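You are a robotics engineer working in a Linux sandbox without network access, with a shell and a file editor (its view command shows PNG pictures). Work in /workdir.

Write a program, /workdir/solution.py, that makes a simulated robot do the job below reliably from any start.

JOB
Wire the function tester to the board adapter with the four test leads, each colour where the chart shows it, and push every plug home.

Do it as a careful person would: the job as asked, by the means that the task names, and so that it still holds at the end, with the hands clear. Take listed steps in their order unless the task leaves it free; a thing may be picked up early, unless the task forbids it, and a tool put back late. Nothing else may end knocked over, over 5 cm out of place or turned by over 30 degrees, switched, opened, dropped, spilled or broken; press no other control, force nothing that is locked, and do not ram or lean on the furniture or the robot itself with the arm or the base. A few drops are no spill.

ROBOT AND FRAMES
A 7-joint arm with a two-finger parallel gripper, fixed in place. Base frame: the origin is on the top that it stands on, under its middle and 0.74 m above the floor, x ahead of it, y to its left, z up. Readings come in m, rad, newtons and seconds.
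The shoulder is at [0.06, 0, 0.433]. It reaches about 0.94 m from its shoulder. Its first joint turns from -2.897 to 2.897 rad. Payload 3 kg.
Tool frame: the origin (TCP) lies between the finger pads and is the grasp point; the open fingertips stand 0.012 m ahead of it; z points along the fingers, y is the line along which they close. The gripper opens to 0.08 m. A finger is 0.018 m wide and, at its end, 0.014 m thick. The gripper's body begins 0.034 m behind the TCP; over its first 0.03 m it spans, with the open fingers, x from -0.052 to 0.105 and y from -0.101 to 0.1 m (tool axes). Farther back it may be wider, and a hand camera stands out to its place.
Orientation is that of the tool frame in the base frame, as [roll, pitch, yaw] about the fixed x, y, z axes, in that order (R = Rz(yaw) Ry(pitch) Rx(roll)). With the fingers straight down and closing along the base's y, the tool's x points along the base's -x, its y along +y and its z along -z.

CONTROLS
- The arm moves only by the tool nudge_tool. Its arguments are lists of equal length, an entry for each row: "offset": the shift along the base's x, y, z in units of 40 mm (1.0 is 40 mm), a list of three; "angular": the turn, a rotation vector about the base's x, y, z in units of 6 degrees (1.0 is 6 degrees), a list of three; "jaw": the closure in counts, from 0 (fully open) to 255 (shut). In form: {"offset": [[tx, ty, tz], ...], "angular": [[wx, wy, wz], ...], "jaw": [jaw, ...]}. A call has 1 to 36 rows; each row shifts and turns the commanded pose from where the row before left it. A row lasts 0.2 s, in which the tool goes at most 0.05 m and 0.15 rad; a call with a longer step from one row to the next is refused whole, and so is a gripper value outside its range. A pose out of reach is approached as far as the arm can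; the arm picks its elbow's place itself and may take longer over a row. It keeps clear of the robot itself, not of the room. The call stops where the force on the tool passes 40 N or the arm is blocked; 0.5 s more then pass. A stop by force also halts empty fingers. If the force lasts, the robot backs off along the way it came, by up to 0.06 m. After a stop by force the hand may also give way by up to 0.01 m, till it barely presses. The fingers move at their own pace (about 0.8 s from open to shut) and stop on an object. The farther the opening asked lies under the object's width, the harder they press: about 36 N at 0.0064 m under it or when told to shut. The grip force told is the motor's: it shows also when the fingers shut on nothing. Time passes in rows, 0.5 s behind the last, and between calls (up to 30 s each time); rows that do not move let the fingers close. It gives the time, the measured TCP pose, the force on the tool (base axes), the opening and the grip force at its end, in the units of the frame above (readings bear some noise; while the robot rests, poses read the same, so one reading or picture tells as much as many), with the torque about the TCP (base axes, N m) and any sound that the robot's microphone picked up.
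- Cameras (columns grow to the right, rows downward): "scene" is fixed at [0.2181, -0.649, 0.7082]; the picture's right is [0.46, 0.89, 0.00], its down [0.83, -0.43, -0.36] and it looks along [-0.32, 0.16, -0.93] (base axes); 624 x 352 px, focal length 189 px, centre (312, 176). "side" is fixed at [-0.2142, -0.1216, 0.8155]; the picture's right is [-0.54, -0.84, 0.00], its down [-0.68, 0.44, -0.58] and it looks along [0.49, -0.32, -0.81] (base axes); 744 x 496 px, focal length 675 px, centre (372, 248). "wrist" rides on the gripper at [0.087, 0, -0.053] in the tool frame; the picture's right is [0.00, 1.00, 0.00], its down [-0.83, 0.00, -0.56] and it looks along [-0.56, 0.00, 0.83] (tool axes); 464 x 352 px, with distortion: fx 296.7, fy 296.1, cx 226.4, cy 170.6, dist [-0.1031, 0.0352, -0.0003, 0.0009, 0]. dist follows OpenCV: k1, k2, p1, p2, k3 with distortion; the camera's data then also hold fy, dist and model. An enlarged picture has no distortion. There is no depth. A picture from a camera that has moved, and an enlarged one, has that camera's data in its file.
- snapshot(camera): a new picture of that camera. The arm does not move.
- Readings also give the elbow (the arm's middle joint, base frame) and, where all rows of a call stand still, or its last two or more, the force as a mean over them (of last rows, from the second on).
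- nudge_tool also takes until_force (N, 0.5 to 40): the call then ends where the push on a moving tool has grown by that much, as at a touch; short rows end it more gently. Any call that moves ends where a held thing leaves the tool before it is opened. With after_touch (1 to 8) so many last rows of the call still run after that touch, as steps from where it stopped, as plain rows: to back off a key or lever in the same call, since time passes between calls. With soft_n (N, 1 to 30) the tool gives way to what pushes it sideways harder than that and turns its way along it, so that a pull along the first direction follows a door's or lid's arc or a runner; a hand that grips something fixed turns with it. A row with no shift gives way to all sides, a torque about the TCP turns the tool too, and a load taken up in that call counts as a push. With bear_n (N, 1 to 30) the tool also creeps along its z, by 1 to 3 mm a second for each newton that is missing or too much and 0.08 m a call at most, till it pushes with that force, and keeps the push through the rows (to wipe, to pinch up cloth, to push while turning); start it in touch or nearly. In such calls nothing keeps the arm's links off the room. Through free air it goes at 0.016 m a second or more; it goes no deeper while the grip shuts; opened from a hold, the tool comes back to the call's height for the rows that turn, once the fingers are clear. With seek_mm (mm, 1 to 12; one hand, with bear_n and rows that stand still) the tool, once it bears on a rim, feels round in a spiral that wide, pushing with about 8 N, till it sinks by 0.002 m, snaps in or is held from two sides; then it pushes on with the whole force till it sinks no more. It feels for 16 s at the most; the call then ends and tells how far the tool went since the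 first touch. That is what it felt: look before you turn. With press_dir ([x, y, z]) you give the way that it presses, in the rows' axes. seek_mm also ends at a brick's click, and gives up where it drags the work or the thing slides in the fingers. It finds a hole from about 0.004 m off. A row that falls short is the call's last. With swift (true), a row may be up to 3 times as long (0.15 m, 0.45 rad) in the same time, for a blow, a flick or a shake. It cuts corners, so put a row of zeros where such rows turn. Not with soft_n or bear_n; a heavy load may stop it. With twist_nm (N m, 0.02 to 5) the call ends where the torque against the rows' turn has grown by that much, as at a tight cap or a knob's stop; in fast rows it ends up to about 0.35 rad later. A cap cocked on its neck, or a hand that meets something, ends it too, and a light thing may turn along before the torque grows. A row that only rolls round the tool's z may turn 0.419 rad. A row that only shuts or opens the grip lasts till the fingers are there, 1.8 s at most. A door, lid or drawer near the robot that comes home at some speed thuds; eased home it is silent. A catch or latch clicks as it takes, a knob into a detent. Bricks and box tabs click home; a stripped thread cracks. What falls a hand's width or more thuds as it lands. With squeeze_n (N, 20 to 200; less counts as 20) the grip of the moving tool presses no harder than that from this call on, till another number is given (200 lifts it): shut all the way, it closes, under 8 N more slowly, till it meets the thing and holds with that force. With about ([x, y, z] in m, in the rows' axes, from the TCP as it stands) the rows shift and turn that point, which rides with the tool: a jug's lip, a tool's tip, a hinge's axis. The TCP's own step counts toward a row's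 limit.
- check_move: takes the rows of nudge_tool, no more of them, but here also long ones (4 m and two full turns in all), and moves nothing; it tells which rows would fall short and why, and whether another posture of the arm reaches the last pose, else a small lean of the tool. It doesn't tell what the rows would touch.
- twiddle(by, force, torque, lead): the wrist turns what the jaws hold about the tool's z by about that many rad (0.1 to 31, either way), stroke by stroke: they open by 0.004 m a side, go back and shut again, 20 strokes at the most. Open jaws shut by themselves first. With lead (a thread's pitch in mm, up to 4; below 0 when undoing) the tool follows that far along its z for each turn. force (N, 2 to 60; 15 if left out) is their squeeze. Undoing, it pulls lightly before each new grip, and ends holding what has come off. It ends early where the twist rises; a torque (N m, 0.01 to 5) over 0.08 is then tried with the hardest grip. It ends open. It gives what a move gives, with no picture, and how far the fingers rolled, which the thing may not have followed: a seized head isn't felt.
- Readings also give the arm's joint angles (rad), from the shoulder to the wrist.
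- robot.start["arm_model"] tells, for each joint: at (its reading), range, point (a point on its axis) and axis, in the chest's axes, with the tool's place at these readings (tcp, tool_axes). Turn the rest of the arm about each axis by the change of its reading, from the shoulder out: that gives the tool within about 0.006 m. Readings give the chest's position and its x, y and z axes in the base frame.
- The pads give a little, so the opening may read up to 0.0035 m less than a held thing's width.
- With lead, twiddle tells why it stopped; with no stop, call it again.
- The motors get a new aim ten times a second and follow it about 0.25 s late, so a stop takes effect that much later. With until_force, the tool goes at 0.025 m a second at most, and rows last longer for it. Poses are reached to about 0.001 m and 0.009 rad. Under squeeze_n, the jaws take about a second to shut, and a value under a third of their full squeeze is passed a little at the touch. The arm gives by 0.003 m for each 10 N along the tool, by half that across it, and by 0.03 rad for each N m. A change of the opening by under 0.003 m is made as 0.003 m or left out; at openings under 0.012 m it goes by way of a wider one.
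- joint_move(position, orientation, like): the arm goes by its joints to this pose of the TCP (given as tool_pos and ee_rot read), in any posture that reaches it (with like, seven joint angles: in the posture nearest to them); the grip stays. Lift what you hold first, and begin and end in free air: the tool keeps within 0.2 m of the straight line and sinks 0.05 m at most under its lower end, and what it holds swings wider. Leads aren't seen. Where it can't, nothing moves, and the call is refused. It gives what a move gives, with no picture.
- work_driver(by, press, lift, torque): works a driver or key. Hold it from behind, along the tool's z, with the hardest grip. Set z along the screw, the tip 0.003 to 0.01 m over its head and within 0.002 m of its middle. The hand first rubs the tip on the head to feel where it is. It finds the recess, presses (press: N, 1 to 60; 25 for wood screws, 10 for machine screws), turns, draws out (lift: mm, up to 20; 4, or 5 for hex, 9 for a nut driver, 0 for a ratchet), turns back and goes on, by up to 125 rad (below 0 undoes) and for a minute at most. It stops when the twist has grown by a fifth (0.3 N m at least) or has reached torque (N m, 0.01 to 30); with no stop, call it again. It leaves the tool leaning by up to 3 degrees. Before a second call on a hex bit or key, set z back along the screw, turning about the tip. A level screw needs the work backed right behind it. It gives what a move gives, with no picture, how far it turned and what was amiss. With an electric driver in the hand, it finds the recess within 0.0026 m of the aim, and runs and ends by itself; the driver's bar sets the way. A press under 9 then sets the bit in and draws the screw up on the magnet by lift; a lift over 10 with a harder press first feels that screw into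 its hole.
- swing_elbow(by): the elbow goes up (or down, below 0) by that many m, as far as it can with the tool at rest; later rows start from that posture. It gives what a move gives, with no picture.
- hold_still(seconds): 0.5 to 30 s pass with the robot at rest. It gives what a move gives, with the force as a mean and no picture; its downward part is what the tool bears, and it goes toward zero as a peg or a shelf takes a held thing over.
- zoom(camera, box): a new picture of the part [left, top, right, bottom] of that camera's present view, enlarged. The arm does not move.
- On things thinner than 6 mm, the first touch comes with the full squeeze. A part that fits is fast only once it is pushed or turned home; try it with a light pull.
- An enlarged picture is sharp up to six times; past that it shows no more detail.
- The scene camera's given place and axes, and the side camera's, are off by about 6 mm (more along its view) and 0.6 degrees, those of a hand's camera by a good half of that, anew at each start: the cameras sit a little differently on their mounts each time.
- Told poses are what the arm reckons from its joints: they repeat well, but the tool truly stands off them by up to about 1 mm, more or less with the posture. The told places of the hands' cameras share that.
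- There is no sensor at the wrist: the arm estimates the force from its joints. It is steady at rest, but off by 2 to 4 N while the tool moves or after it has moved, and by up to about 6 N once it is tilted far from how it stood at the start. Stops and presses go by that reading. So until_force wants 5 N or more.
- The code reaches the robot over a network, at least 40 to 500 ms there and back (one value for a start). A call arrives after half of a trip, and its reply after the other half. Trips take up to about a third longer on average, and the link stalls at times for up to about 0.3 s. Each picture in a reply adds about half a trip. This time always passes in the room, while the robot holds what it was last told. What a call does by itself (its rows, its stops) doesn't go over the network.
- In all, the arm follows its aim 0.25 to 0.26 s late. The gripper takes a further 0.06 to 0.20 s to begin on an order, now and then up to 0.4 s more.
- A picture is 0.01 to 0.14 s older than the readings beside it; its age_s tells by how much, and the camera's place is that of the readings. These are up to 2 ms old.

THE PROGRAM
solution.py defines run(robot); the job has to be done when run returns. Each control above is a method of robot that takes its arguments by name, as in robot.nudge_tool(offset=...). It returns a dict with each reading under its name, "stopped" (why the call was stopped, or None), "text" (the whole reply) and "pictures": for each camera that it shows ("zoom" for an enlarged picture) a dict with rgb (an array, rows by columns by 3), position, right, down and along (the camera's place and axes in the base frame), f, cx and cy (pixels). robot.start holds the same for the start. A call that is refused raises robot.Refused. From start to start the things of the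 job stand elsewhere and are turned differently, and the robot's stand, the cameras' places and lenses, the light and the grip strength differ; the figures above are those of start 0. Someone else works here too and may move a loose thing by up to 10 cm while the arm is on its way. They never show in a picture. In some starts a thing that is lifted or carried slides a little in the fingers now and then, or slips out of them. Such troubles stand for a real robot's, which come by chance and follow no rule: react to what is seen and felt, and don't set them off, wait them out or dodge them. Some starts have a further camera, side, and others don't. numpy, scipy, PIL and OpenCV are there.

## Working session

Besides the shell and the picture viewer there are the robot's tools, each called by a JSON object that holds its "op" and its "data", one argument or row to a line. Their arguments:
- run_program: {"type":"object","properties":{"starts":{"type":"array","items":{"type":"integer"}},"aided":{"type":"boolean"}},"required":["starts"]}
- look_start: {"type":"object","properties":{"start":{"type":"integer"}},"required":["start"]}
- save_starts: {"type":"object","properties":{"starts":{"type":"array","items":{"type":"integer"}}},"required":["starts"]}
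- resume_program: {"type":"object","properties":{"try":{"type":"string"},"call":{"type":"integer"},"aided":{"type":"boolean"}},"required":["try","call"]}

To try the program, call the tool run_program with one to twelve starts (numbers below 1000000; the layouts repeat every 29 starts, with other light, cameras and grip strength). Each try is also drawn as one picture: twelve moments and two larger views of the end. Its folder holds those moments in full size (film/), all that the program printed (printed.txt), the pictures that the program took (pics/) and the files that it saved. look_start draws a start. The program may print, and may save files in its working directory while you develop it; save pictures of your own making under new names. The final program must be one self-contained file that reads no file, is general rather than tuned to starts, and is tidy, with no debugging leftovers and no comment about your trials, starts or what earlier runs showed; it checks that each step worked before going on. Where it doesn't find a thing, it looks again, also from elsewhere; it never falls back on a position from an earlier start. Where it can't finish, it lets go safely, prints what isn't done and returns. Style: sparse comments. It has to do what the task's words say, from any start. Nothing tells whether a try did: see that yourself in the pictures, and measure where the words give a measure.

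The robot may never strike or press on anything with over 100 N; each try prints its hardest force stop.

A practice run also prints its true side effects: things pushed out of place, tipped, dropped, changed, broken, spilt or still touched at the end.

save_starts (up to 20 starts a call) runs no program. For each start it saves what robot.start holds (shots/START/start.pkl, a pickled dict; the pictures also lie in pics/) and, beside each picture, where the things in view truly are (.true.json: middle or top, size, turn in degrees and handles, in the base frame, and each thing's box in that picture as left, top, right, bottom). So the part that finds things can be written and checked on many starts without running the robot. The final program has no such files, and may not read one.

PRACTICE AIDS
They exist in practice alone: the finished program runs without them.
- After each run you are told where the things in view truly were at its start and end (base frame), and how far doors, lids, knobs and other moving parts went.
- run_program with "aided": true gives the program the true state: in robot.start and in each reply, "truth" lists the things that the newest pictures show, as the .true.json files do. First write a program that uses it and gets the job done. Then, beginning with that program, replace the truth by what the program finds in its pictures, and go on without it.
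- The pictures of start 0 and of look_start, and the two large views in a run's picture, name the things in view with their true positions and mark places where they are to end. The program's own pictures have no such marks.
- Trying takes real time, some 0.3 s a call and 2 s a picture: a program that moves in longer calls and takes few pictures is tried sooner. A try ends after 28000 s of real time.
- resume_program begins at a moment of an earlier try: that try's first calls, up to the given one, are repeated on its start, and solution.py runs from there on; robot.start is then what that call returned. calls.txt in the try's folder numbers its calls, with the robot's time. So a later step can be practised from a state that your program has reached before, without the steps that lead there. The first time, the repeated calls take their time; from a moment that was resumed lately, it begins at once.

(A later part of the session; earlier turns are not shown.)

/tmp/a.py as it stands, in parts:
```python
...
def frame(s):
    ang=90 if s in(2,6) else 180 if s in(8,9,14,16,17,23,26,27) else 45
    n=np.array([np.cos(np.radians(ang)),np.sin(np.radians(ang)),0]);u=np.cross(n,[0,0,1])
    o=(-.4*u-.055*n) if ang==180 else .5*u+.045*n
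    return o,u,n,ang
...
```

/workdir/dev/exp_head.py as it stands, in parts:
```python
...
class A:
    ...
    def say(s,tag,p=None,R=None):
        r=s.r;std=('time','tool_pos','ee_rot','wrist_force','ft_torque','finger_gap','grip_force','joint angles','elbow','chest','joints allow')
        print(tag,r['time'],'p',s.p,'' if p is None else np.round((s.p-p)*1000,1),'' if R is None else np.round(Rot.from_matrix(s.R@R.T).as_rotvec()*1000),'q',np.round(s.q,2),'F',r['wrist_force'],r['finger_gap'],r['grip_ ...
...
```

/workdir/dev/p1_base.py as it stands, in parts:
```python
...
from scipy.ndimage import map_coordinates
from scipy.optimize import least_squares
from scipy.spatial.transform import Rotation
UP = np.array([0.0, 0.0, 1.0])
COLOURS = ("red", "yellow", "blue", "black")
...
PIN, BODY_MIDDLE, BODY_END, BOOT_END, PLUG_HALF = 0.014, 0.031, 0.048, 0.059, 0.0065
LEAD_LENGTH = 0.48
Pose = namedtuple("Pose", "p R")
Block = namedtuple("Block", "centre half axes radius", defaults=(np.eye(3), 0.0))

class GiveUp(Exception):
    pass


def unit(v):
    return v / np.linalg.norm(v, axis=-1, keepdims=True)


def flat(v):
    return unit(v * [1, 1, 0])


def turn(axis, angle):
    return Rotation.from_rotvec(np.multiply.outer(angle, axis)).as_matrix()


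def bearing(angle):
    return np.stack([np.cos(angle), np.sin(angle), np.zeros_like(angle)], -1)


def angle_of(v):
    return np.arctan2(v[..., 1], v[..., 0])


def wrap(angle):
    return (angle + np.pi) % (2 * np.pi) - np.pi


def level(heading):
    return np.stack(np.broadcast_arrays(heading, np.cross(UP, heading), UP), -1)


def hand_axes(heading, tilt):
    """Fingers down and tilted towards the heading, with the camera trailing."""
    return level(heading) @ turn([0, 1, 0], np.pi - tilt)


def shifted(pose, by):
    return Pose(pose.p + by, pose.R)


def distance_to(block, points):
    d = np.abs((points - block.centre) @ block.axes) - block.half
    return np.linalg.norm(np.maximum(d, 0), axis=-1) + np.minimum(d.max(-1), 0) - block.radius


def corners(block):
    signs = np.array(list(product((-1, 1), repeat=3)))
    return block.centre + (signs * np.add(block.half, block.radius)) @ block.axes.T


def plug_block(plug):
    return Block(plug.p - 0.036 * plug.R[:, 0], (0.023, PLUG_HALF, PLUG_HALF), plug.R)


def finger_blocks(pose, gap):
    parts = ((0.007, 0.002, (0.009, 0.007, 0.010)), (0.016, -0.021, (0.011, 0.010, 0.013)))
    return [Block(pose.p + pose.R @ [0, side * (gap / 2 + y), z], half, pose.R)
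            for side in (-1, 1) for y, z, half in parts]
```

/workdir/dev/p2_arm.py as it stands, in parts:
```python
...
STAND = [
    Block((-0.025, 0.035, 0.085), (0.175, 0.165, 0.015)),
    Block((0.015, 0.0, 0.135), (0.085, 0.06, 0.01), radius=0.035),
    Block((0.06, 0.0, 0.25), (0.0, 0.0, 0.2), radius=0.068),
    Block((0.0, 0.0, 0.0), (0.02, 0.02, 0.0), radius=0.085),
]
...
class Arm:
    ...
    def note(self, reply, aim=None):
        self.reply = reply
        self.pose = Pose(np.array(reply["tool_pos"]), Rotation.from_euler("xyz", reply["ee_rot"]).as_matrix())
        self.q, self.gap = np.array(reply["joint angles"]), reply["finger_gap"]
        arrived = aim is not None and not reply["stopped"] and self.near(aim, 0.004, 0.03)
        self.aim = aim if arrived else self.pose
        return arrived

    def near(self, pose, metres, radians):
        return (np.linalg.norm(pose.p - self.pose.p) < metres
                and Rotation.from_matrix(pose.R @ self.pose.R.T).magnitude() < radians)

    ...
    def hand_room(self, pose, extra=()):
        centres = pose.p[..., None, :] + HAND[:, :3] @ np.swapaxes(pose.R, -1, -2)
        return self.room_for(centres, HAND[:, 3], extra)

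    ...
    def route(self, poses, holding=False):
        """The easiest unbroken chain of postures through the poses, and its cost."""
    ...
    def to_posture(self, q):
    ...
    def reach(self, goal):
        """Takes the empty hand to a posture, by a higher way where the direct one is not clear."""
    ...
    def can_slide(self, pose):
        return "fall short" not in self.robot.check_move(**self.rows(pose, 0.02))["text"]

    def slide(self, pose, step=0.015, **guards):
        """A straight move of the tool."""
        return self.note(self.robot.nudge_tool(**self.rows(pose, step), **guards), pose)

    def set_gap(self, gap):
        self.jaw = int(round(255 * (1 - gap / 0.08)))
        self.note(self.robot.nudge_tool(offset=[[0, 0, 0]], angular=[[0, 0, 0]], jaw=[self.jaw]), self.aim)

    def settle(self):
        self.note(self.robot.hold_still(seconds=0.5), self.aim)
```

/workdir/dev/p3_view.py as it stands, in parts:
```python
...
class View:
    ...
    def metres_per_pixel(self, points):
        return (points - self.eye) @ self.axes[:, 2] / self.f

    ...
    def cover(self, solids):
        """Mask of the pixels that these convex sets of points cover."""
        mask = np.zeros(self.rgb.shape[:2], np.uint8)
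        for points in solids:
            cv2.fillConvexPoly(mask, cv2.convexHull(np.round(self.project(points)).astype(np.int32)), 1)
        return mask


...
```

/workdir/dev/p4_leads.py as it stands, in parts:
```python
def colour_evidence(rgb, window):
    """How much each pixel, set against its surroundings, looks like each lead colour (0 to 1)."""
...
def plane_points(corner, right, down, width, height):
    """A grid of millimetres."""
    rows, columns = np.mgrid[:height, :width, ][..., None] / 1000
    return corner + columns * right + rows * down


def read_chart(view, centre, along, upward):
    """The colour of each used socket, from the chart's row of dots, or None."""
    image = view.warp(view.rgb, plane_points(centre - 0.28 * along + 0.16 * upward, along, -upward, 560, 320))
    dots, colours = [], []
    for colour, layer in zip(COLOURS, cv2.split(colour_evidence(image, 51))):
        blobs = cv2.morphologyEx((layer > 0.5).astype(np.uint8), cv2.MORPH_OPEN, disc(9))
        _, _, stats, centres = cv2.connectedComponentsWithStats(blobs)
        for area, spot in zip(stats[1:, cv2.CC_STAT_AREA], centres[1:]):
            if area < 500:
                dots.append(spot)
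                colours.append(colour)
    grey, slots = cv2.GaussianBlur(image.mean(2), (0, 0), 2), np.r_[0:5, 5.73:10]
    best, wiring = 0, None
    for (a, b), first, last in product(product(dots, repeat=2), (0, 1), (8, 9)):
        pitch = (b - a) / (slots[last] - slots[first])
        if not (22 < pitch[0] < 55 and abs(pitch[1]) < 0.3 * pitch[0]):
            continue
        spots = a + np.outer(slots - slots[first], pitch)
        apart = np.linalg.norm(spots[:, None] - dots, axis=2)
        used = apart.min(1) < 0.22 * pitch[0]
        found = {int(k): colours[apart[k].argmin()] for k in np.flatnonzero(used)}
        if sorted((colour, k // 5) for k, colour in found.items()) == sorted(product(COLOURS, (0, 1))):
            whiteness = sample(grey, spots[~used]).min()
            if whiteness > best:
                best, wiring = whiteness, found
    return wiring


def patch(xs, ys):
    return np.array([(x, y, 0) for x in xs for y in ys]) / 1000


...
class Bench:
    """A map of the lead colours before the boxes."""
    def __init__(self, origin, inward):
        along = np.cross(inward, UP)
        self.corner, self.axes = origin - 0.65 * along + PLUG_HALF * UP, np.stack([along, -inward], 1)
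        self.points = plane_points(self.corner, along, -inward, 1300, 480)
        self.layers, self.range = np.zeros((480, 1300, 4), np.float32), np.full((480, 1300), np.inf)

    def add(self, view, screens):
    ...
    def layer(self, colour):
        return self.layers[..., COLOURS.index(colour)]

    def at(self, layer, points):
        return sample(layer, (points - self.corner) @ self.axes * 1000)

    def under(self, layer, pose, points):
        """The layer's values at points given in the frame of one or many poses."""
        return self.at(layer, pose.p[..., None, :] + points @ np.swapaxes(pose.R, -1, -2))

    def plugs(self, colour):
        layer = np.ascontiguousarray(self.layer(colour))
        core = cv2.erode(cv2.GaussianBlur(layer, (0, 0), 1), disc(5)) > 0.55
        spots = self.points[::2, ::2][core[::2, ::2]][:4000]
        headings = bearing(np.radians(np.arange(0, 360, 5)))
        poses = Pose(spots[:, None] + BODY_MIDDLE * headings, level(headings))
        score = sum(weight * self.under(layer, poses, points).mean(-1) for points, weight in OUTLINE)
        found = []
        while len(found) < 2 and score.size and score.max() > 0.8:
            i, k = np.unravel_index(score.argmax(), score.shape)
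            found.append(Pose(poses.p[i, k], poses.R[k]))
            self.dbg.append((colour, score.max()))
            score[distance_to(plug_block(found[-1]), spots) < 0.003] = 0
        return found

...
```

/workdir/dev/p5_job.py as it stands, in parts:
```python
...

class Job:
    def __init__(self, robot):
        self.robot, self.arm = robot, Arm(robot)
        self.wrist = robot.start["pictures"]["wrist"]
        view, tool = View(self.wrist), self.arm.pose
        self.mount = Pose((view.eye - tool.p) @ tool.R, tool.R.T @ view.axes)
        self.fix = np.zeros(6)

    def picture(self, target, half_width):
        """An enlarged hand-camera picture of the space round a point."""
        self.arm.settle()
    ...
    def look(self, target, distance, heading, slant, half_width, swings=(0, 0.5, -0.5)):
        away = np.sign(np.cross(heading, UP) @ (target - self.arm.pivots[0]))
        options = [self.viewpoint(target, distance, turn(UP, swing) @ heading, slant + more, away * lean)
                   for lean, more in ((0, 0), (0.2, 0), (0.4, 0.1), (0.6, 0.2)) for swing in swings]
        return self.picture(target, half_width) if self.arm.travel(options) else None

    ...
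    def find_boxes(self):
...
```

View /workdir/v/m.png

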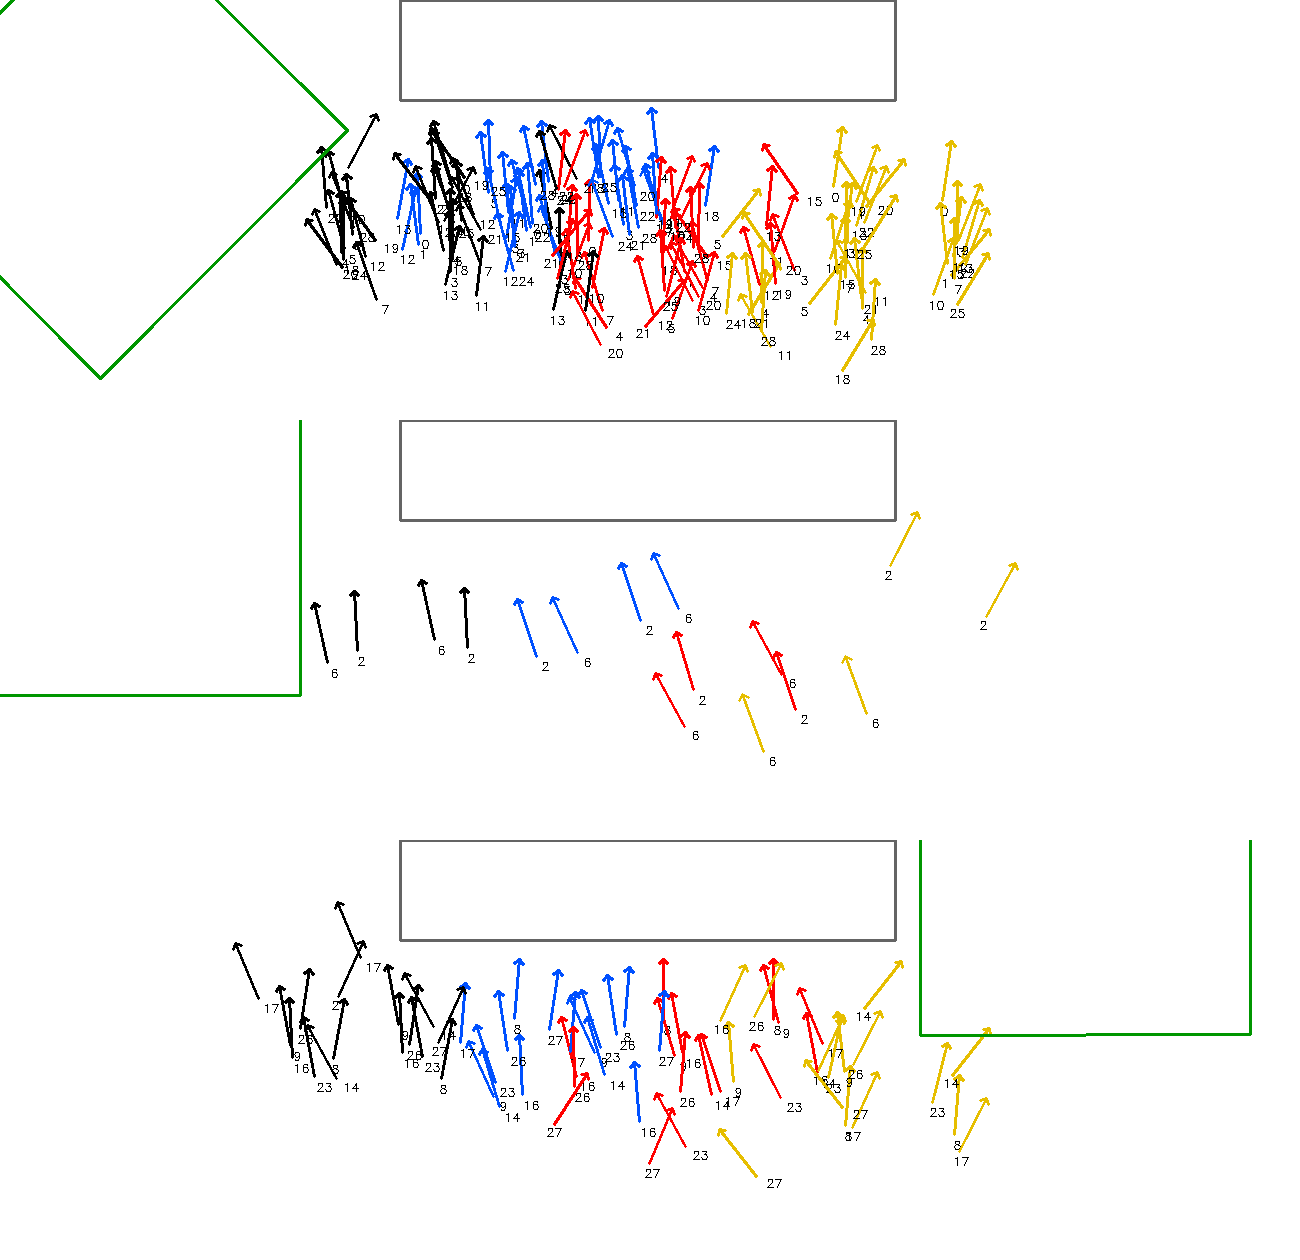

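```bash
cd /workdir && python - <<'EOF'
s=open('dev/p4_leads.py').read()
s=s.replace('''        self.corner, self.axes = origin - 0.65 * along + PLUG_HALF * UP, np.stack([along, -inward], 1)
        self.points = plane_points(self.corner, along, -inward, 1300, 480)
        self.layers, self.range = np.zeros((480, 1300, 4), np.float32), np.full((480, 1300), np.inf)
''','''        self.corner = origin - 0.65 * along + 0.15 * inward + PLUG_HALF * UP
        self.axes = np.stack([along, -inward], 1)
        self.points = plane_points(self.corner, along, -inward, 1300, 600)
        self.layers, self.range = np.zeros((600, 1300, 4), np.float32), np.full((600, 1300), np.inf)
        self.anything = self.thick = self.layers.max(2)
''')
s=s.replace("            self.dbg.append((colour, score.max()))\n","")
s=s.replace("np.mgrid[:height, :width, ]","np.mgrid[:height, :width]")
s+='''def ring(x, radius):
    return bearing(np.linspace(0, 2 * np.pi, 12, endpoint=False))[:, [2, 0, 1]] * radius + [x, 0, 0]


PLUG_SOLIDS = [
    np.concatenate([corners(Block(np.array([-BODY_MIDDLE, 0, 0]), np.array([0.017, PLUG_HALF, PLUG_HALF]) - bevel))
                    for bevel in 0.001 * (1 - np.eye(3))]),
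    np.r_[ring(-BODY_END, 0.0045), ring(-BOOT_END, 0.003)]]


def fit_plug(view, evidence, hidden, guess, spread):
    """Fits the plug's silhouette; `spread` is the doubt in its own x, y, z, roll, pitch and yaw.

    Gives the pose and how much of the silhouette shows the plug's colour."""
    free, spread = np.flatnonzero(spread), np.array(spread, float)
    weight = (2 * evidence - 1) * (1 - hidden)

    def moved(x):
        change = np.zeros(6)
        change[free] = x * spread[free]
        R = guess.R @ Rotation.from_rotvec(change[3:]).as_matrix()
        return Pose(guess.p + guess.R @ change[:3] + BODY_MIDDLE * (R[:, 0] - guess.R[:, 0]), R)

    def silhouette(x):
        plug = moved(x)
        return view.cover(plug.p + solid @ plug.R.T for solid in PLUG_SOLIDS)

    x = np.zeros(len(free))
    area = max(silhouette(x).sum(), 1)
    for size in (1.0, -0.5, 0.2):
        x = minimize(lambda x: 0.002 * x @ x - np.vdot(weight, silhouette(x)) / area, x, method="Nelder-Mead",
                     options=dict(initial_simplex=np.r_[[x], x + size * np.eye(len(x))], xatol=0.02, maxfev=200)).x
    shown = silhouette(x) * (1 - hidden)
    return moved(x), np.vdot(evidence, shown) / max(shown.sum(), 0.3 * area)


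def trailed(chain, shifts):
    """Where a plug ends when the first point of the chain that leads to it is dragged by each shift."""
    lengths, chains = np.linalg.norm(np.diff(chain, axis=0), axis=1), np.tile(chain, (len(shifts), 1, 1))
    for _ in range(20):
        chains[:, 0] += shifts / 20
        for i, length in enumerate(lengths):
            link = chains[:, i + 1] - chains[:, i]
            chains[:, i + 1] = chains[:, i] + link * np.minimum(1, length / np.linalg.norm(link, axis=1, keepdims=True))
    heading = flat(chains[:, -1] - chains[:, -2])
    return Pose(chains[:, -1] + BODY_MIDDLE * heading, level(heading))


'''
open('dev/p4_leads.py','w').write(s)
s=open('dev/p1_base.py').read()
s=s.replace("from scipy.optimize import least_squares","from scipy.optimize import least_squares, minimize")
s=s.replace('''class GiveUp(Exception):
    pass
''','''class GiveUp(Exception):
    pass


class Setback(Exception):
    """A step did not work; the bench is looked at anew."""
''')
s=s.replace('''def distance_to(''','''def seen_from(frame, pose):
    return Pose((pose.p - frame.p) @ frame.R, frame.R.T @ pose.R)


def carried_by(frame, pose):
    return Pose(frame.p + frame.R @ pose.p, frame.R @ pose.R)


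def tool_for(plug, held):
    """The tool's pose that puts a plug, which lies so in the tool frame, at the given pose."""
    R = plug.R @ held.R.T
    return Pose(plug.p - R @ held.p, R)


def distance_to(''')
open('dev/p1_base.py','w').write(s)
EOF
cat > dev/p6_wire.py <<'EOF'
    def study_chart(self):
        centre = self.origin + 0.216 * self.inward + 0.13 * UP
        for distance, slant, aside in ((0.48, 1.0, 0), (0.55, 0.9, 0), (0.45, 1.1, 0.06), (0.45, 1.1, -0.06)):
            view = self.look(centre - 0.04 * self.inward + aside * self.along, distance, self.inward, slant, 0.3)
            wiring = view and read_chart(view, centre, self.along, turn(self.along, -0.33) @ UP)
            if wiring:
                self.wiring, self.open = wiring, set(wiring)
                return
        raise GiveUp("the chart could not be read")

    def plug_at(self, socket, depth=PIN, roll=0.0, height=0.0):
        entry = self.entries[socket]
        return Pose(self.sockets[socket] + depth * entry + height * UP, turn(entry, roll) @ level(entry))

    def seated(self):
        return [plug_block(self.plug_at(socket)) for socket in self.wiring if socket not in self.open]

    def insertion(self, socket, held, roll):
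        """The tool's poses above the socket, before it and with the plug home."""
        return [tool_for(self.plug_at(socket, depth, roll, height), held)
                for depth, height in ((-0.015, 0.04), (-0.015, 0), (PIN, 0))]

    def plan_leans(self):
        """Near the stand the hand must lean away from it, and then needs some other sockets empty."""
        self.rolls, self.needs_empty = {}, {}
        for socket in self.wiring:
            away, options = np.sign(self.along @ (self.sockets[socket] - self.arm.pivots[0])), []
            for roll in np.arange(0, 0.75, 0.05):
                poses = self.insertion(socket, nominal_grip(LOW_GRIP), away * roll)
                room = min(self.arm.hand_room(pose) for pose in poses)
                if room > 0.002 and (not options or 3 * roll < min(options)[0]):
                    cost = self.arm.route(poses)[1] / 3 + 150 * max(0, 0.008 - room)
                    options.append((cost + 3 * roll, away * roll))
            self.rolls[socket] = min(options, default=(0, 0))[1]
            poses = self.insertion(socket, nominal_grip(LOW_GRIP), self.rolls[socket])
            self.needs_empty[socket] = {
                other for other in self.wiring if other != socket
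                and min(self.arm.hand_room(pose, [plug_block(self.plug_at(other))]) for pose in poses) < 0.002}

    def survey(self):
        """The bench's map and the loose plugs by colour; looks from more places while some are missing."""
        bench, screens = Bench(self.origin, self.inward), [*STAND, *self.boxes, *self.seated()]
        side = np.sign(self.along @ (self.arm.pose.p - self.origin) + 1e-9)
        rounds = (((0.29, -0.15), (0, -0.17), (-0.29, -0.15)),
                  ((-0.15, -0.28), (0.15, -0.28), (-0.45, -0.22), (0.45, -0.22), (0.38, 0), (-0.38, 0)))
        self.arm.set_gap(0.08)
        for places in rounds:
            for u, n in places:
                view = self.look(self.origin + side * u * self.along + n * self.inward, 0.43, self.inward, 0, 0.3)
                if view:
                    bench.add(view, [*screens, *finger_blocks(self.arm.pose, self.arm.gap)])
            loose = {colour: bench.plugs(colour) for colour in COLOURS}
            if all(len(loose[colour]) >= len(self.open_for(colour)) for colour in COLOURS):
                break
        return bench, loose

    def open_for(self, colour):
        return [socket for socket in self.open if self.wiring[socket] == colour]

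    def grasp_cost(self, bench, plug):
        """How cramped a grasp at these plug poses is: 0 is free, 1 has cables alongside, inf is barred."""
        pick = tool_for(plug, nominal_grip(LOW_GRIP))
        barred = (self.arm.hand_room(pick, self.seated()) < 0.003) | (bench.under(bench.thick, plug, FOOTPRINT).max(-1) > 0.6)
        return np.where(barred, np.inf, bench.under(bench.anything, plug, FOOTPRINT).max(-1) > 0.55)

    def grasps(self, bench, colour, plug):
        """(cost, turn of the hand against the plug) for each way to take it."""
        others = bench.layers[..., [k for k in range(3) if COLOURS[k] != colour]].max(2)
        own = bench.under(bench.layer(colour), plug, GRIP_ZONE)
        if ((bench.under(others, plug, GRIP_ZONE) > 0.6) | (own < 0.2)).sum() > 2:
            return []
        if any(np.linalg.norm(plug.p - spot) < 0.012 for spot in self.failed):
            return []
        costs = [(float(self.grasp_cost(bench, swivelled(plug, skew))), skew) for skew in (0, 0.2, -0.2)]
        return [(cost + 6 * abs(skew), skew, cost > 0) for cost, skew in costs if np.isfinite(cost)]

    def ways(self, first, last):
        """Chains of tool poses from one pose to another: either way round, and at several heights."""
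        swing = wrap(angle_of(last.R[:, 1]) - angle_of(first.R[:, 1]))
        for angle in (swing, swing - 2 * np.pi * np.sign(swing))[:1 + int(abs(swing) > 1.5)]:
            rest = Rotation.from_matrix((turn(UP, angle) @ first.R).T @ last.R).as_rotvec()
            count = int(max(np.linalg.norm(last.p - first.p) / 0.1, abs(angle) / 0.6, np.linalg.norm(rest) / 0.4)) + 1
            for arch in (0, 0.035, 0.07):
                poses = [Pose(first.p + t * (last.p - first.p) + arch * (t < 1) * UP,
                              turn(UP, t * angle) @ first.R @ Rotation.from_rotvec(t * rest).as_matrix())
                         for t in np.linspace(0, 1, count + 1)[1:]]
                if all(self.arm.hand_room(pose) > 0.012 for pose in poses[:-1]):
                    yield poses
                    break

    def showing(self, socket):
        """Tool poses that show the held plug against the bare bench, near its socket."""
        away = np.sign(self.along @ (self.sockets[socket] - self.arm.pivots[0]))
        for aside in (0, 0.05, 0.1, 0.15):
            spot = self.sockets[socket] - 0.11 * self.inward + away * aside * self.along + 0.05 * UP
            pose = Pose(spot, hand_axes(self.inward, -0.25))
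            if self.arm.hand_room(pose) > 0.03 and self.arm.route([pose])[1] < 1.5:
                return pose
        return pose

    def plan_carry(self, pick, socket):
        """The posture to start a grasp from and the cost of the whole transfer."""
        taking = [shifted(pick, 0.075 * UP), pick, *lifting(pick)]
        if min(self.arm.hand_room(pose) for pose in taking) < 0.002:
            return None, np.inf
        show, best = self.show_poses[socket], (None, np.inf)
        for way in self.ways(taking[-1], show):
            chain, cost = self.arm.route(taking + way + self.insertion(socket, nominal_grip(LOW_GRIP), self.rolls[socket])[:1])
            if chain and cost / len(chain) < best[1]:
                best = chain[0], cost / len(chain)
        return best

    def choose(self, bench, loose):
        """The plug and socket to do next, or None."""
        options = []
        waiting = set().union(*(self.needs_empty[socket] for socket in self.open))
        for colour, plugs in loose.items():
            sockets = self.open_for(colour)
            for plug, socket in product(plugs, set(sockets) - waiting or set(sockets) * (waiting >= self.open)):
                cost = np.linalg.norm(plug.p - self.sockets[socket])
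                for partner, rest in product((p for p in plugs if p is not plug), set(sockets) - {socket}):
                    cost += 0.5 + np.linalg.norm(partner.p - self.sockets[rest])
                    cost += 10 * max(0, np.linalg.norm(partner.p - self.sockets[socket]) - 0.9 * LEAD_LENGTH)
                options += [(cost + more, socket, plug, skew, high) for more, skew, high in self.grasps(bench, colour, plug)]
        best, choice = np.inf, None
        for cost, socket, plug, skew, high in sorted(options, key=lambda option: option[0]):
            if cost < best - 0.5:
                held = nominal_grip(HIGH_GRIP if high else LOW_GRIP)
                posture, effort = self.plan_carry(tool_for(swivelled(plug, skew), held), socket)
                if effort < 2.5 and cost + effort < best:
                    best, choice = cost + effort, (socket, plug, skew, held, posture)
        return choice

    def sight_plug(self, colour, guess, spread, half_width):
        middle = guess.p - BODY_MIDDLE * guess.R[:, 0]
        view = self.picture(middle, half_width)
        evidence = colour_evidence(view.rgb, 0.06 / view.metres_per_pixel(middle))[..., COLOURS.index(colour)]
        hidden = view.cover(corners(block) for block in finger_blocks(self.arm.pose, self.arm.gap))
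        return fit_plug(view, evidence, hidden, guess, spread)

    def take(self, colour, plug, skew, held, posture):
        arm = self.arm
        arm.set_gap(0.028 + 0.03 * abs(skew))
        if not arm.reach(posture):
            self.failed.append(plug.p)
            raise Setback("the plug was not reached")
        plug, match = self.sight_plug(colour, plug, (0.004, 0.004, 0, 0, 0, 0.1), 0.07)
        if match < 0.55:
            raise Setback("the plug is no longer where it was")
        pick = tool_for(swivelled(plug, skew), held)
        if arm.can_slide(pick) and arm.slide(shifted(pick, 0.02 * UP)) and arm.slide(pick, 0.004, until_force=8):
            arm.set_gap(0)
        if not 0.0105 < arm.gap < 0.0138:
            self.failed.append(plug.p)
            raise Setback("the fingers did not close on the plug alone")
        self.holding = pick
        for pose in lifting(pick):
            self.check_hold(arm.slide(pose, 0.01))

    def check_hold(self, arrived=True):
        if self.arm.gap < 0.009:
            self.holding = None
            raise Setback("the plug slipped out")
        if not arrived:
            raise Setback("the hand was stopped on its way")

    def carry(self, goal, onward=()):
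        routes = [(*self.arm.route([*way, *onward], holding=True), len(way)) for way in self.ways(self.arm.pose, goal)]
        chain, _, count = min(routes, key=lambda route: route[1], default=(None, 0, 0))
        if not chain:
            raise Setback("no way was found for the plug")
        for q in chain[:count]:
            self.check_hold(self.arm.to_posture(q))

    def in_hand(self, colour, held):
        """How the plug really lies between the fingers."""
        return held

    def depth(self, socket, held):
        return (carried_by(self.arm.pose, held).p - self.sockets[socket]) @ self.entries[socket]

    def push_home(self, socket, held, roll):
        arm, entry = self.arm, self.entries[socket]

        def advance(depth, step, **guards):
            pose = shifted(arm.aim, entry * (depth - (carried_by(arm.aim, held).p - self.sockets[socket]) @ entry))
            arrived = arm.slide(pose, step, **guards)
            self.check_hold()
            return arrived

        before = self.insertion(socket, held, roll)[1]
        self.check_hold(arm.can_slide(before) and arm.slide(before, 0.005, until_force=10))
        advance(-0.004, 0.004, until_force=8)
        advance(0.006, 0.0012, until_force=7)
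        if self.depth(socket, held) < 0.002:
            advance(-0.003, 0.002)
            arm.feel(bear_n=20, seek_mm=5, press_dir=entry.tolist())
            self.check_hold()
            if self.depth(socket, held) < 0.005:
                advance(-0.015, 0.004)
                raise Setback("the pin did not find the socket")
        advance(PIN + 0.01, 0.001, until_force=float(np.clip(26 + arm.reply["wrist_force"] @ entry, 5, 26)))

    def let_go(self):
        """Lays down what the hand holds, opens it a little and draws it back."""
        arm = self.arm
        if self.holding is not None:
            pick, self.holding = self.holding, None
            try:
                arm.slide(shifted(arm.pose, UP * max(0, 0.08 - arm.pose.p[2])))
                self.carry(lifting(pick)[-1])
                arm.slide(shifted(lifting(pick)[0], -0.008 * UP), 0.005, until_force=8)
            except Setback:
                pass
        if arm.gap < 0.02:
            arm.set_gap(0.022)
        if arm.pose.p[2] < 0.1:
            arm.slide(shifted(arm.pose, -arm.pose.R[:, 2] * min(0.075, 0.11 - arm.pose.p[2])))

    def connect(self, socket, plug, skew, held, posture):
        colour, roll = self.wiring[socket], self.rolls[socket]
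        self.take(colour, plug, skew, held, posture)
        self.carry(self.show_poses[socket], self.insertion(socket, held, roll)[:1])
        held = self.in_hand(colour, held)
        above, *onward = self.insertion(socket, held, roll)
        self.carry(above, onward)
        self.push_home(socket, held, roll)
        self.holding = None
        self.open.remove(socket)

    def drags(self, bench, colour, plug):
        """Ways to draw a plug by its cable to a place where it can be taken: (cost, grip pose, shift)."""
        cable = bench.cable(colour, plug)
        shifts = np.concatenate([reach * bearing(np.arange(16) * np.pi / 8) for reach in (0.05, 0.09, 0.14, 0.2)])
        anchors = [self.plug_at(socket, PIN - BOOT_END).p for socket, its in self.wiring.items()
                   if its == colour and socket not in self.open]
        for i in range(3, min(len(cable) - 1, 32), 2):
            run = flat(cable[i - 1] - cable[i + 1])
            spot = Pose(cable[i], level(run))
            if bench.under(bench.anything, spot, CABLE_FOOTPRINT).max() > 0.5:
                continue
            if bench.at(bench.layer(colour), cable[i - 1:i + 2]).min() < 0.3:
                continue
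            plugs = trailed(np.r_[cable[i::-1], [plug.p - BODY_MIDDLE * plug.R[:, 0]]], shifts)
            picks, ends = tool_for(plugs, nominal_grip(LOW_GRIP)), cable[i] + shifts
            cost = (self.grasp_cost(bench, plugs) + 3 * np.linalg.norm(shifts, axis=1) + 0.03 * i
                    + 0.5 * (1 - plugs.R[..., 0] @ self.inward)
                    + 40 * np.maximum(0, 0.03 - self.arm.hand_room(picks))
                    + 25 * np.maximum(0, 0.29 - np.linalg.norm((picks.p - self.arm.pivots[0])[:, :2], axis=1)))
            allowed = (unit(shifts) @ run < 0.3) & (np.linalg.norm(plugs.p - plug.p, axis=1) > 0.03)
            for points in (ends, plugs.p):
                allowed &= (points - self.origin) @ self.inward > -0.33
                allowed &= np.abs((points - self.origin) @ self.along) < 0.42
            for anchor in anchors:
                slack = max(LEAD_LENGTH - 0.01 * i - 0.04, np.linalg.norm(cable[i] - anchor))
                allowed &= np.linalg.norm(ends - anchor, axis=1) < slack
            for swing in (0, 0.5, -0.5, np.pi, np.pi + 0.5, np.pi - 0.5):
                grip = Pose(cable[i] * [1, 1, 0] + 0.013 * UP, hand_axes(turn(UP, swing) @ run, 0))
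                rooms = [self.arm.hand_room(shifted(grip, t * shifts), self.seated()) for t in (0, 0.33, 0.67, 1)]
                for k in np.flatnonzero(allowed & np.isfinite(cost) & (np.min(rooms, 0) > 0.003)):
                    yield cost[k] + 0.6 * abs(np.sin(swing)), grip, shifts[k]

    def drag_free(self, bench, loose):
        """Draws one of the plugs that cannot be taken to a better place."""
        arm, waiting = self.arm, set().union(*(self.needs_empty[socket] for socket in self.open))
        options = [(cost + 2 * (set(self.open_for(colour)) <= waiting), grip, shift)
                   for colour, plugs in loose.items() if self.open_for(colour) for plug in plugs
                   for cost, grip, shift in self.drags(bench, colour, plug)
                   if all(np.linalg.norm(grip.p - spot) > 0.012 for spot in self.failed)]
        unreachable = []
        for _, grip, shift in sorted(options, key=lambda option: option[0]):
            if len(unreachable) > 60 or any(grip is other for other in unreachable):
                continue
            chain, cost = arm.route([shifted(grip, 0.08 * UP), grip, shifted(grip, shift / 2), shifted(grip, shift)])
            if cost < 5:
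                arm.set_gap(0.024)
                if arm.reach(chain[0]) and arm.can_slide(grip):
                    return self.drag(grip, shift)
            unreachable.append(grip)
        raise Setback("no plug can be taken or drawn free")

    def drag(self, grip, shift):
        arm = self.arm
        arm.slide(shifted(grip, 0.012 * UP))
        arm.slide(shifted(grip, -0.005 * UP), 0.0015, until_force=6)
        arm.slide(shifted(arm.pose, 0.001 * UP))
        arm.set_gap(0)
        if not 0.0008 < arm.gap < 0.006:
            self.failed.append(grip.p)
            raise Setback("the cable was not caught")
        arm.slide(shifted(grip, 0.008 * UP))
        goal = shifted(grip, shift + 0.008 * UP)
        if arm.can_slide(goal):
            arm.slide(goal, 0.005, until_force=10)

    def wire(self):
        self.find_boxes()
        self.study_chart()
        self.plan_leans()
        self.show_poses = {socket: self.showing(socket) for socket in self.wiring}
        for _ in range(24):
            if not self.open:
                return
            try:
                bench, loose = self.survey()
                choice = self.choose(bench, loose)
                if choice:
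                    self.connect(*choice)
                else:
                    self.drag_free(bench, loose)
            except Setback as setback:
                print(f"Trying again: {setback}.")
            self.let_go()


def run(robot):
    job = Job(robot)
    try:
        job.wire()
    except GiveUp as reason:
        print(f"Not done: {reason}.")
EOF
python - <<'EOF'
s=open('/workdir/dev/p5_job.py').read()
s=s.replace('''class Job:
''','''# A plug is gripped this far behind its tip, with the hand tilted and the TCP at one of two heights.
GRIP_AT, GRIP_TILT, LOW_GRIP, HIGH_GRIP = 0.034, 0.22, 0.0158, 0.018
GRIP_ZONE = patch(range(-44, -22, 2), (-2, 2))
FOOTPRINT = patch(range(-45, -22, 2), (*range(-30, -11, 2), *range(12, 31, 2)))
CABLE_FOOTPRINT = patch(range(-12, 13, 2), (*range(-28, -7, 2), *range(8, 29, 2)))


def nominal_grip(height):
    R = turn([0, 1, 0], np.pi - GRIP_TILT).T
    return Pose(R @ [GRIP_AT, 0, PLUG_HALF - height], R)


def swivelled(plug, angle):
    R = turn(UP, angle) @ plug.R
    return Pose(plug.p + GRIP_AT * (R[..., 0] - plug.R[..., 0]), R)


def lifting(pick):
    """First backwards, out from under whatever lies across the pin, then up."""
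    back = -0.03 * flat(pick.R[:, 2])
    return [shifted(pick, back + height * UP) for height in (0.012, 0.065)]


class Job:
''')
s=s.replace('''        self.fix = np.zeros(6)

''','''        self.fix = np.zeros(6)
        self.wiring, self.open, self.failed, self.holding = {}, set(), [], None

''',1)
open('/workdir/dev/p5_job.py','w').write(s)
s=open('/workdir/dev/p2_arm.py').read()
s=s.replace('''    def settle(self):''','''    def feel(self, **manner):
        self.note(self.robot.nudge_tool(offset=[[0, 0, 0]] * 5, angular=[[0, 0, 0]] * 5, jaw=[self.jaw] * 5, **manner))

    def settle(self):''')
s=s.replace('''        arrived = aim is not None and not reply["stopped"] and self.near(aim, 0.004, 0.03)
        self.aim = aim if arrived else self.pose
        return arrived''','''        kept = aim is not None and not reply["stopped"] and self.near(aim, 0.012, 0.1)
        self.aim = aim if kept else self.pose
        return kept and self.near(aim, 0.004, 0.03)''')
open('/workdir/dev/p2_arm.py','w').write(s)
s=open('/workdir/dev/p1_base.py').read()
s=s.replace('''    return Pose(plug.p - R @ held.p, R)''','''    return Pose(plug.p - R @ held.p, R)''')
open('/workdir/dev/p1_base.py','w').write(s)
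s=open('/workdir/dev/p6_wire.py').read()
s=s.replace("set(sockets) - waiting or set(sockets) * (waiting >= self.open)","set(sockets) & self.ready()")
s=s.replace("        waiting = set().union(*(self.needs_empty[socket] for socket in self.open))\n        for colour","        for colour")
s=s.replace("        arm, waiting = self.arm, set().union(*(self.needs_empty[socket] for socket in self.open))\n","        arm = self.arm\n")
s=s.replace("2 * (set(self.open_for(colour)) <= waiting)","2 * self.ready().isdisjoint(self.open_for(colour))")
s=s.replace('''    def grasp_cost(''','''    def ready(self):
        return self.open.difference(*(self.needs_empty[socket] for socket in self.open)) or self.open

    def grasp_cost(''')
open('/workdir/dev/p6_wire.py','w').write(s)
EOF
cat > dev/dbg.py <<'EOF'


# ---- development logging
import pickle, time, traceback
np.set_printoptions(precision=3, suppress=True, linewidth=200)
_run = run
def run(robot):
    LOG = []; out = open('trace.txt', 'w'); state = {}
    def say(*a): print(*a, file=out, flush=True)
    def brief(v):
        if isinstance(v, Pose): return f'P{np.round(v.p*1000,1).tolist()}'
        if isinstance(v, np.ndarray): return str(np.round(v,3).tolist())
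        if isinstance(v, float): return f'{v:.4g}'
        if isinstance(v, (tuple, list)): return '(' + ','.join(brief(x) for x in v) + ')'
        if isinstance(v, dict): return '{' + ','.join(f'{k}:{brief(x)}' for k, x in v.items()) + '}'
        return str(v)[:60] if isinstance(v, (str, int, bool, set, np.generic, type(None))) else type(v).__name__
    stack = []
    def wrap_(cls, name, quiet=False):
        f = getattr(cls, name)
        def g(self, *a, **k):
            if cls is Job: state['job'] = self
            if not quiet: say('  ' * len(stack) + '>', name, brief(a))
            stack.append(name)
            try:
                r = f(self, *a, **k)
            except Setback as e:
                say('  ' * len(stack), '!', e); raise
            finally: stack.pop()
            if r is not None and not quiet: say('  ' * len(stack) + '<', name, brief(r))
            if name == 'picture':
                LOG.append(dict(stack=list(stack), picture=r.picture, tool=tuple(self.arm.pose), gap=self.arm.gap, fix=self.fix, truth=state.get('truth'), args=state.get('args'), open=set(self.open)))
                say('  ' * len(stack), 'pic', len(LOG) - 1)
            if name == 'plan_leans': say(brief(self.rolls), self.needs_empty)
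            if name == 'survey':
                b, loose = r
                im = (255 * (1 - b.layers @ np.array([[0,1,1],[0,.2,1],[1,.7,0],[1,1,1]]))).clip(0, 255).astype(np.uint8)
                im[~np.isfinite(b.range)] = (200, 255, 200)
                for c in COLOURS:
                    for pl in loose[c]:
                        cv2.polylines(im, [np.round((pl.p + np.array([[0,0,0],[-.014,.009,0],[-.048,.009,0],[-.048,-.009,0],[-.014,-.009,0]]) @ pl.R.T - b.corner) @ b.axes * 1000).astype(np.int32)], True, (0,160,0), 2)
                state['n'] = state.get('n', 0) + 1
                cv2.imwrite(f'map{state["n"]:02d}.png', im[50:560, 130:1170, ::-1])
            return r
        setattr(cls, name, g)
    for n in 'study_chart plan_leans survey choose take carry in_hand push_home let_go connect drag_free drag sight_plug is_home press_again review'.split():
        if hasattr(Job, n): wrap_(Job, n)
    wrap_(Job, 'picture', True)
    for n in ('sight_plug', 'in_hand'):
        def keep(f):
            def g(self, *a, **k):
                state['args'] = [tuple(x) if isinstance(x, Pose) else x for x in a]
                return f(self, *a, **k)
            return g
        setattr(Job, n, keep(getattr(Job, n)))
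    class Spy:
        Refused = robot.Refused; start = robot.start; count = 0
        def __getattr__(self, name):
            def call(**k):
                Spy.count += 1
                try: r = getattr(robot, name)(**k)
                except robot.Refused as e:
                    say('   REFUSED', name, str(e)[:200]); raise
                if 'truth' in r and name in ('zoom', 'snapshot'): state['truth'] = r['truth']
                if name == 'check_move':
                    if 'fall short' in r['text']: say('   SHORT', r['text'][:200])
                elif name == 'nudge_tool' or r.get('stopped'):
                    j = state.get('job'); heard = [l for l in r['text'].split('\n') if 'heard' in l or 'sank' in l or 'first touch' in l]
                    extra = {a: b for a, b in k.items() if a in ('until_force', 'seek_mm')}
                    say('  ' * len(stack), f'#{Spy.count} t{r["time"]:.0f}', name[:5], extra or '', np.round(np.array(r['tool_pos']) * 1000, 1), 'F', np.round(r['wrist_force'], 1), 'gap', round(r['finger_gap'] * 1000, 1), (r['stopped'] or '')[:70], [h[:160] for h in heard] or '')
                return r
            return call
    try:
        _run(Spy())
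    except Exception:
        say(traceback.format_exc()); print(traceback.format_exc()[-400:])
    finally:
        j = state.get('job')
        pickle.dump(dict(log=LOG, **{k: getattr(j, k, None) for k in ('fix', 'origin', 'inward', 'sockets', 'entries', 'wiring')}), open('log.pkl', 'wb'))
        print('END open', j and j.open, 'time', j and j.arm.reply['time'], 'calls', Spy.count)
EOF
cat > dev/build.sh <<'EOF'
cd /workdir/dev
cat p1_base.py p2_arm.py p3_view.py p4_leads.py p5_job.py p6_wire.py > clean.py
if [ "$1" = clean ]; then cp clean.py ../solution.py; else cat clean.py dbg.py > ../solution.py; fi
python -c "import ast;ast.parse(open('/workdir/solution.py').read())"
EOF
sh dev/build.sh; tail -c 300 dev/p5_job.py | cat -A | tail -4
```

```text
        self.place_boxes([self.sockets[2], self.sockets[7]], np.cross(UP, flat(self.sockets[9] - self.sockets[0])))$
        self.entries = np.repeat(bearing(rows[:, 2]), 5, axis=0)$
        return misfit < 0.0008$
$
```

{"op": "run_program", "data": {
  "starts": [0],
  "aided": true
}}

```text
start 0: the program ran to its end; ended at 701 s after 463 calls; force stops 0; side effects: none; picture: runs/010_start0/film.png
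truly, at the start (base frame, m): red test lead middle [0.2, -0.493, 0.003]; red test plug middle [0.264, -0.357, 0.007], turned -46.0 degrees; red test plug middle [0.34, -0.437, 0.007], turned -46.0 degrees; black test lead middle [0.054, -0.325, 0.003]; black test plug middle [0.099, -0.183, 0.007], turned -40.0 degrees; black test plug middle [0.186, -0.251, 0.007], turned -40.0 degrees; yellow test lead middle [0.401, -0.623, 0.003]; yellow test plug middle [0.478, -0.495, 0.007], turned -53.0 degrees; yellow test plug middle [0.545, -0.582, 0.007], turned -53.0 degrees; blue test lead middle [0.094, -0.366, 0.004]; blue test plug middle [0.149, -0.232, 0.007], turned -42.0 degrees; blue test plug middle [0.234, -0.303, 0.007], turned -40.0 degrees
truly, at the end (base frame, m): red test lead middle [0.25, -0.374, 0.017]; red test plug middle [0.222, -0.181, 0.036], turned -45.0 degrees; red test plug middle [0.441, -0.4, 0.036], turned -45.0 degrees; black test lead middle [0.054, -0.325, 0.003]; black test plug middle [0.099, -0.183, 0.007], turned -40.0 degrees; black test plug middle [0.186, -0.251, 0.007], turned -40.0 degrees; yellow test lead middle [0.344, -0.499, 0.01]; yellow test plug middle [0.471, -0.494, 0.007], turned -90.0 degrees; yellow test plug middle [0.413, -0.372, 0.036], turned -45.0 degrees; blue test lead middle [0.163, -0.369, 0.009]; blue test plug middle [0.15, -0.232, 0.007], turned -42.0 degrees; blue test plug middle [0.335, -0.294, 0.036], turned -45.0 degrees
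Trying again: the plug was not reached.
Trying again: the plug is no longer where it was.
Trying again: the plug is no longer where it was.
Trying again: the plug is no longer where it was.
Trying again: the plug is no longer where it was.
Trying again: the plug is no longer where it was.
Trying again: the plug is no longer where it was.
Trying again: the plug is no longer where it was.
Trying again: the plug is no longer where it was.
Trying again: the plug is no longer where it was.
Trying again: the plug is no longer where it was.
Trying again: the plug is no longer where it was.
Trying again: the plug is no longer where it was.
Trying again: the plug is no longer where it was.
Trying again: the plug is no longer where it was.
Trying again: the plug is no longer where it was.
Trying again: the plug is no longer where it was.
Trying again: the plug is no longer where it was.
Trying again: the plug is no longer where it was.
Trying again: the plug is no longer where it was.
END open {1, 3, 8, 9} time 700.8 calls 463
```

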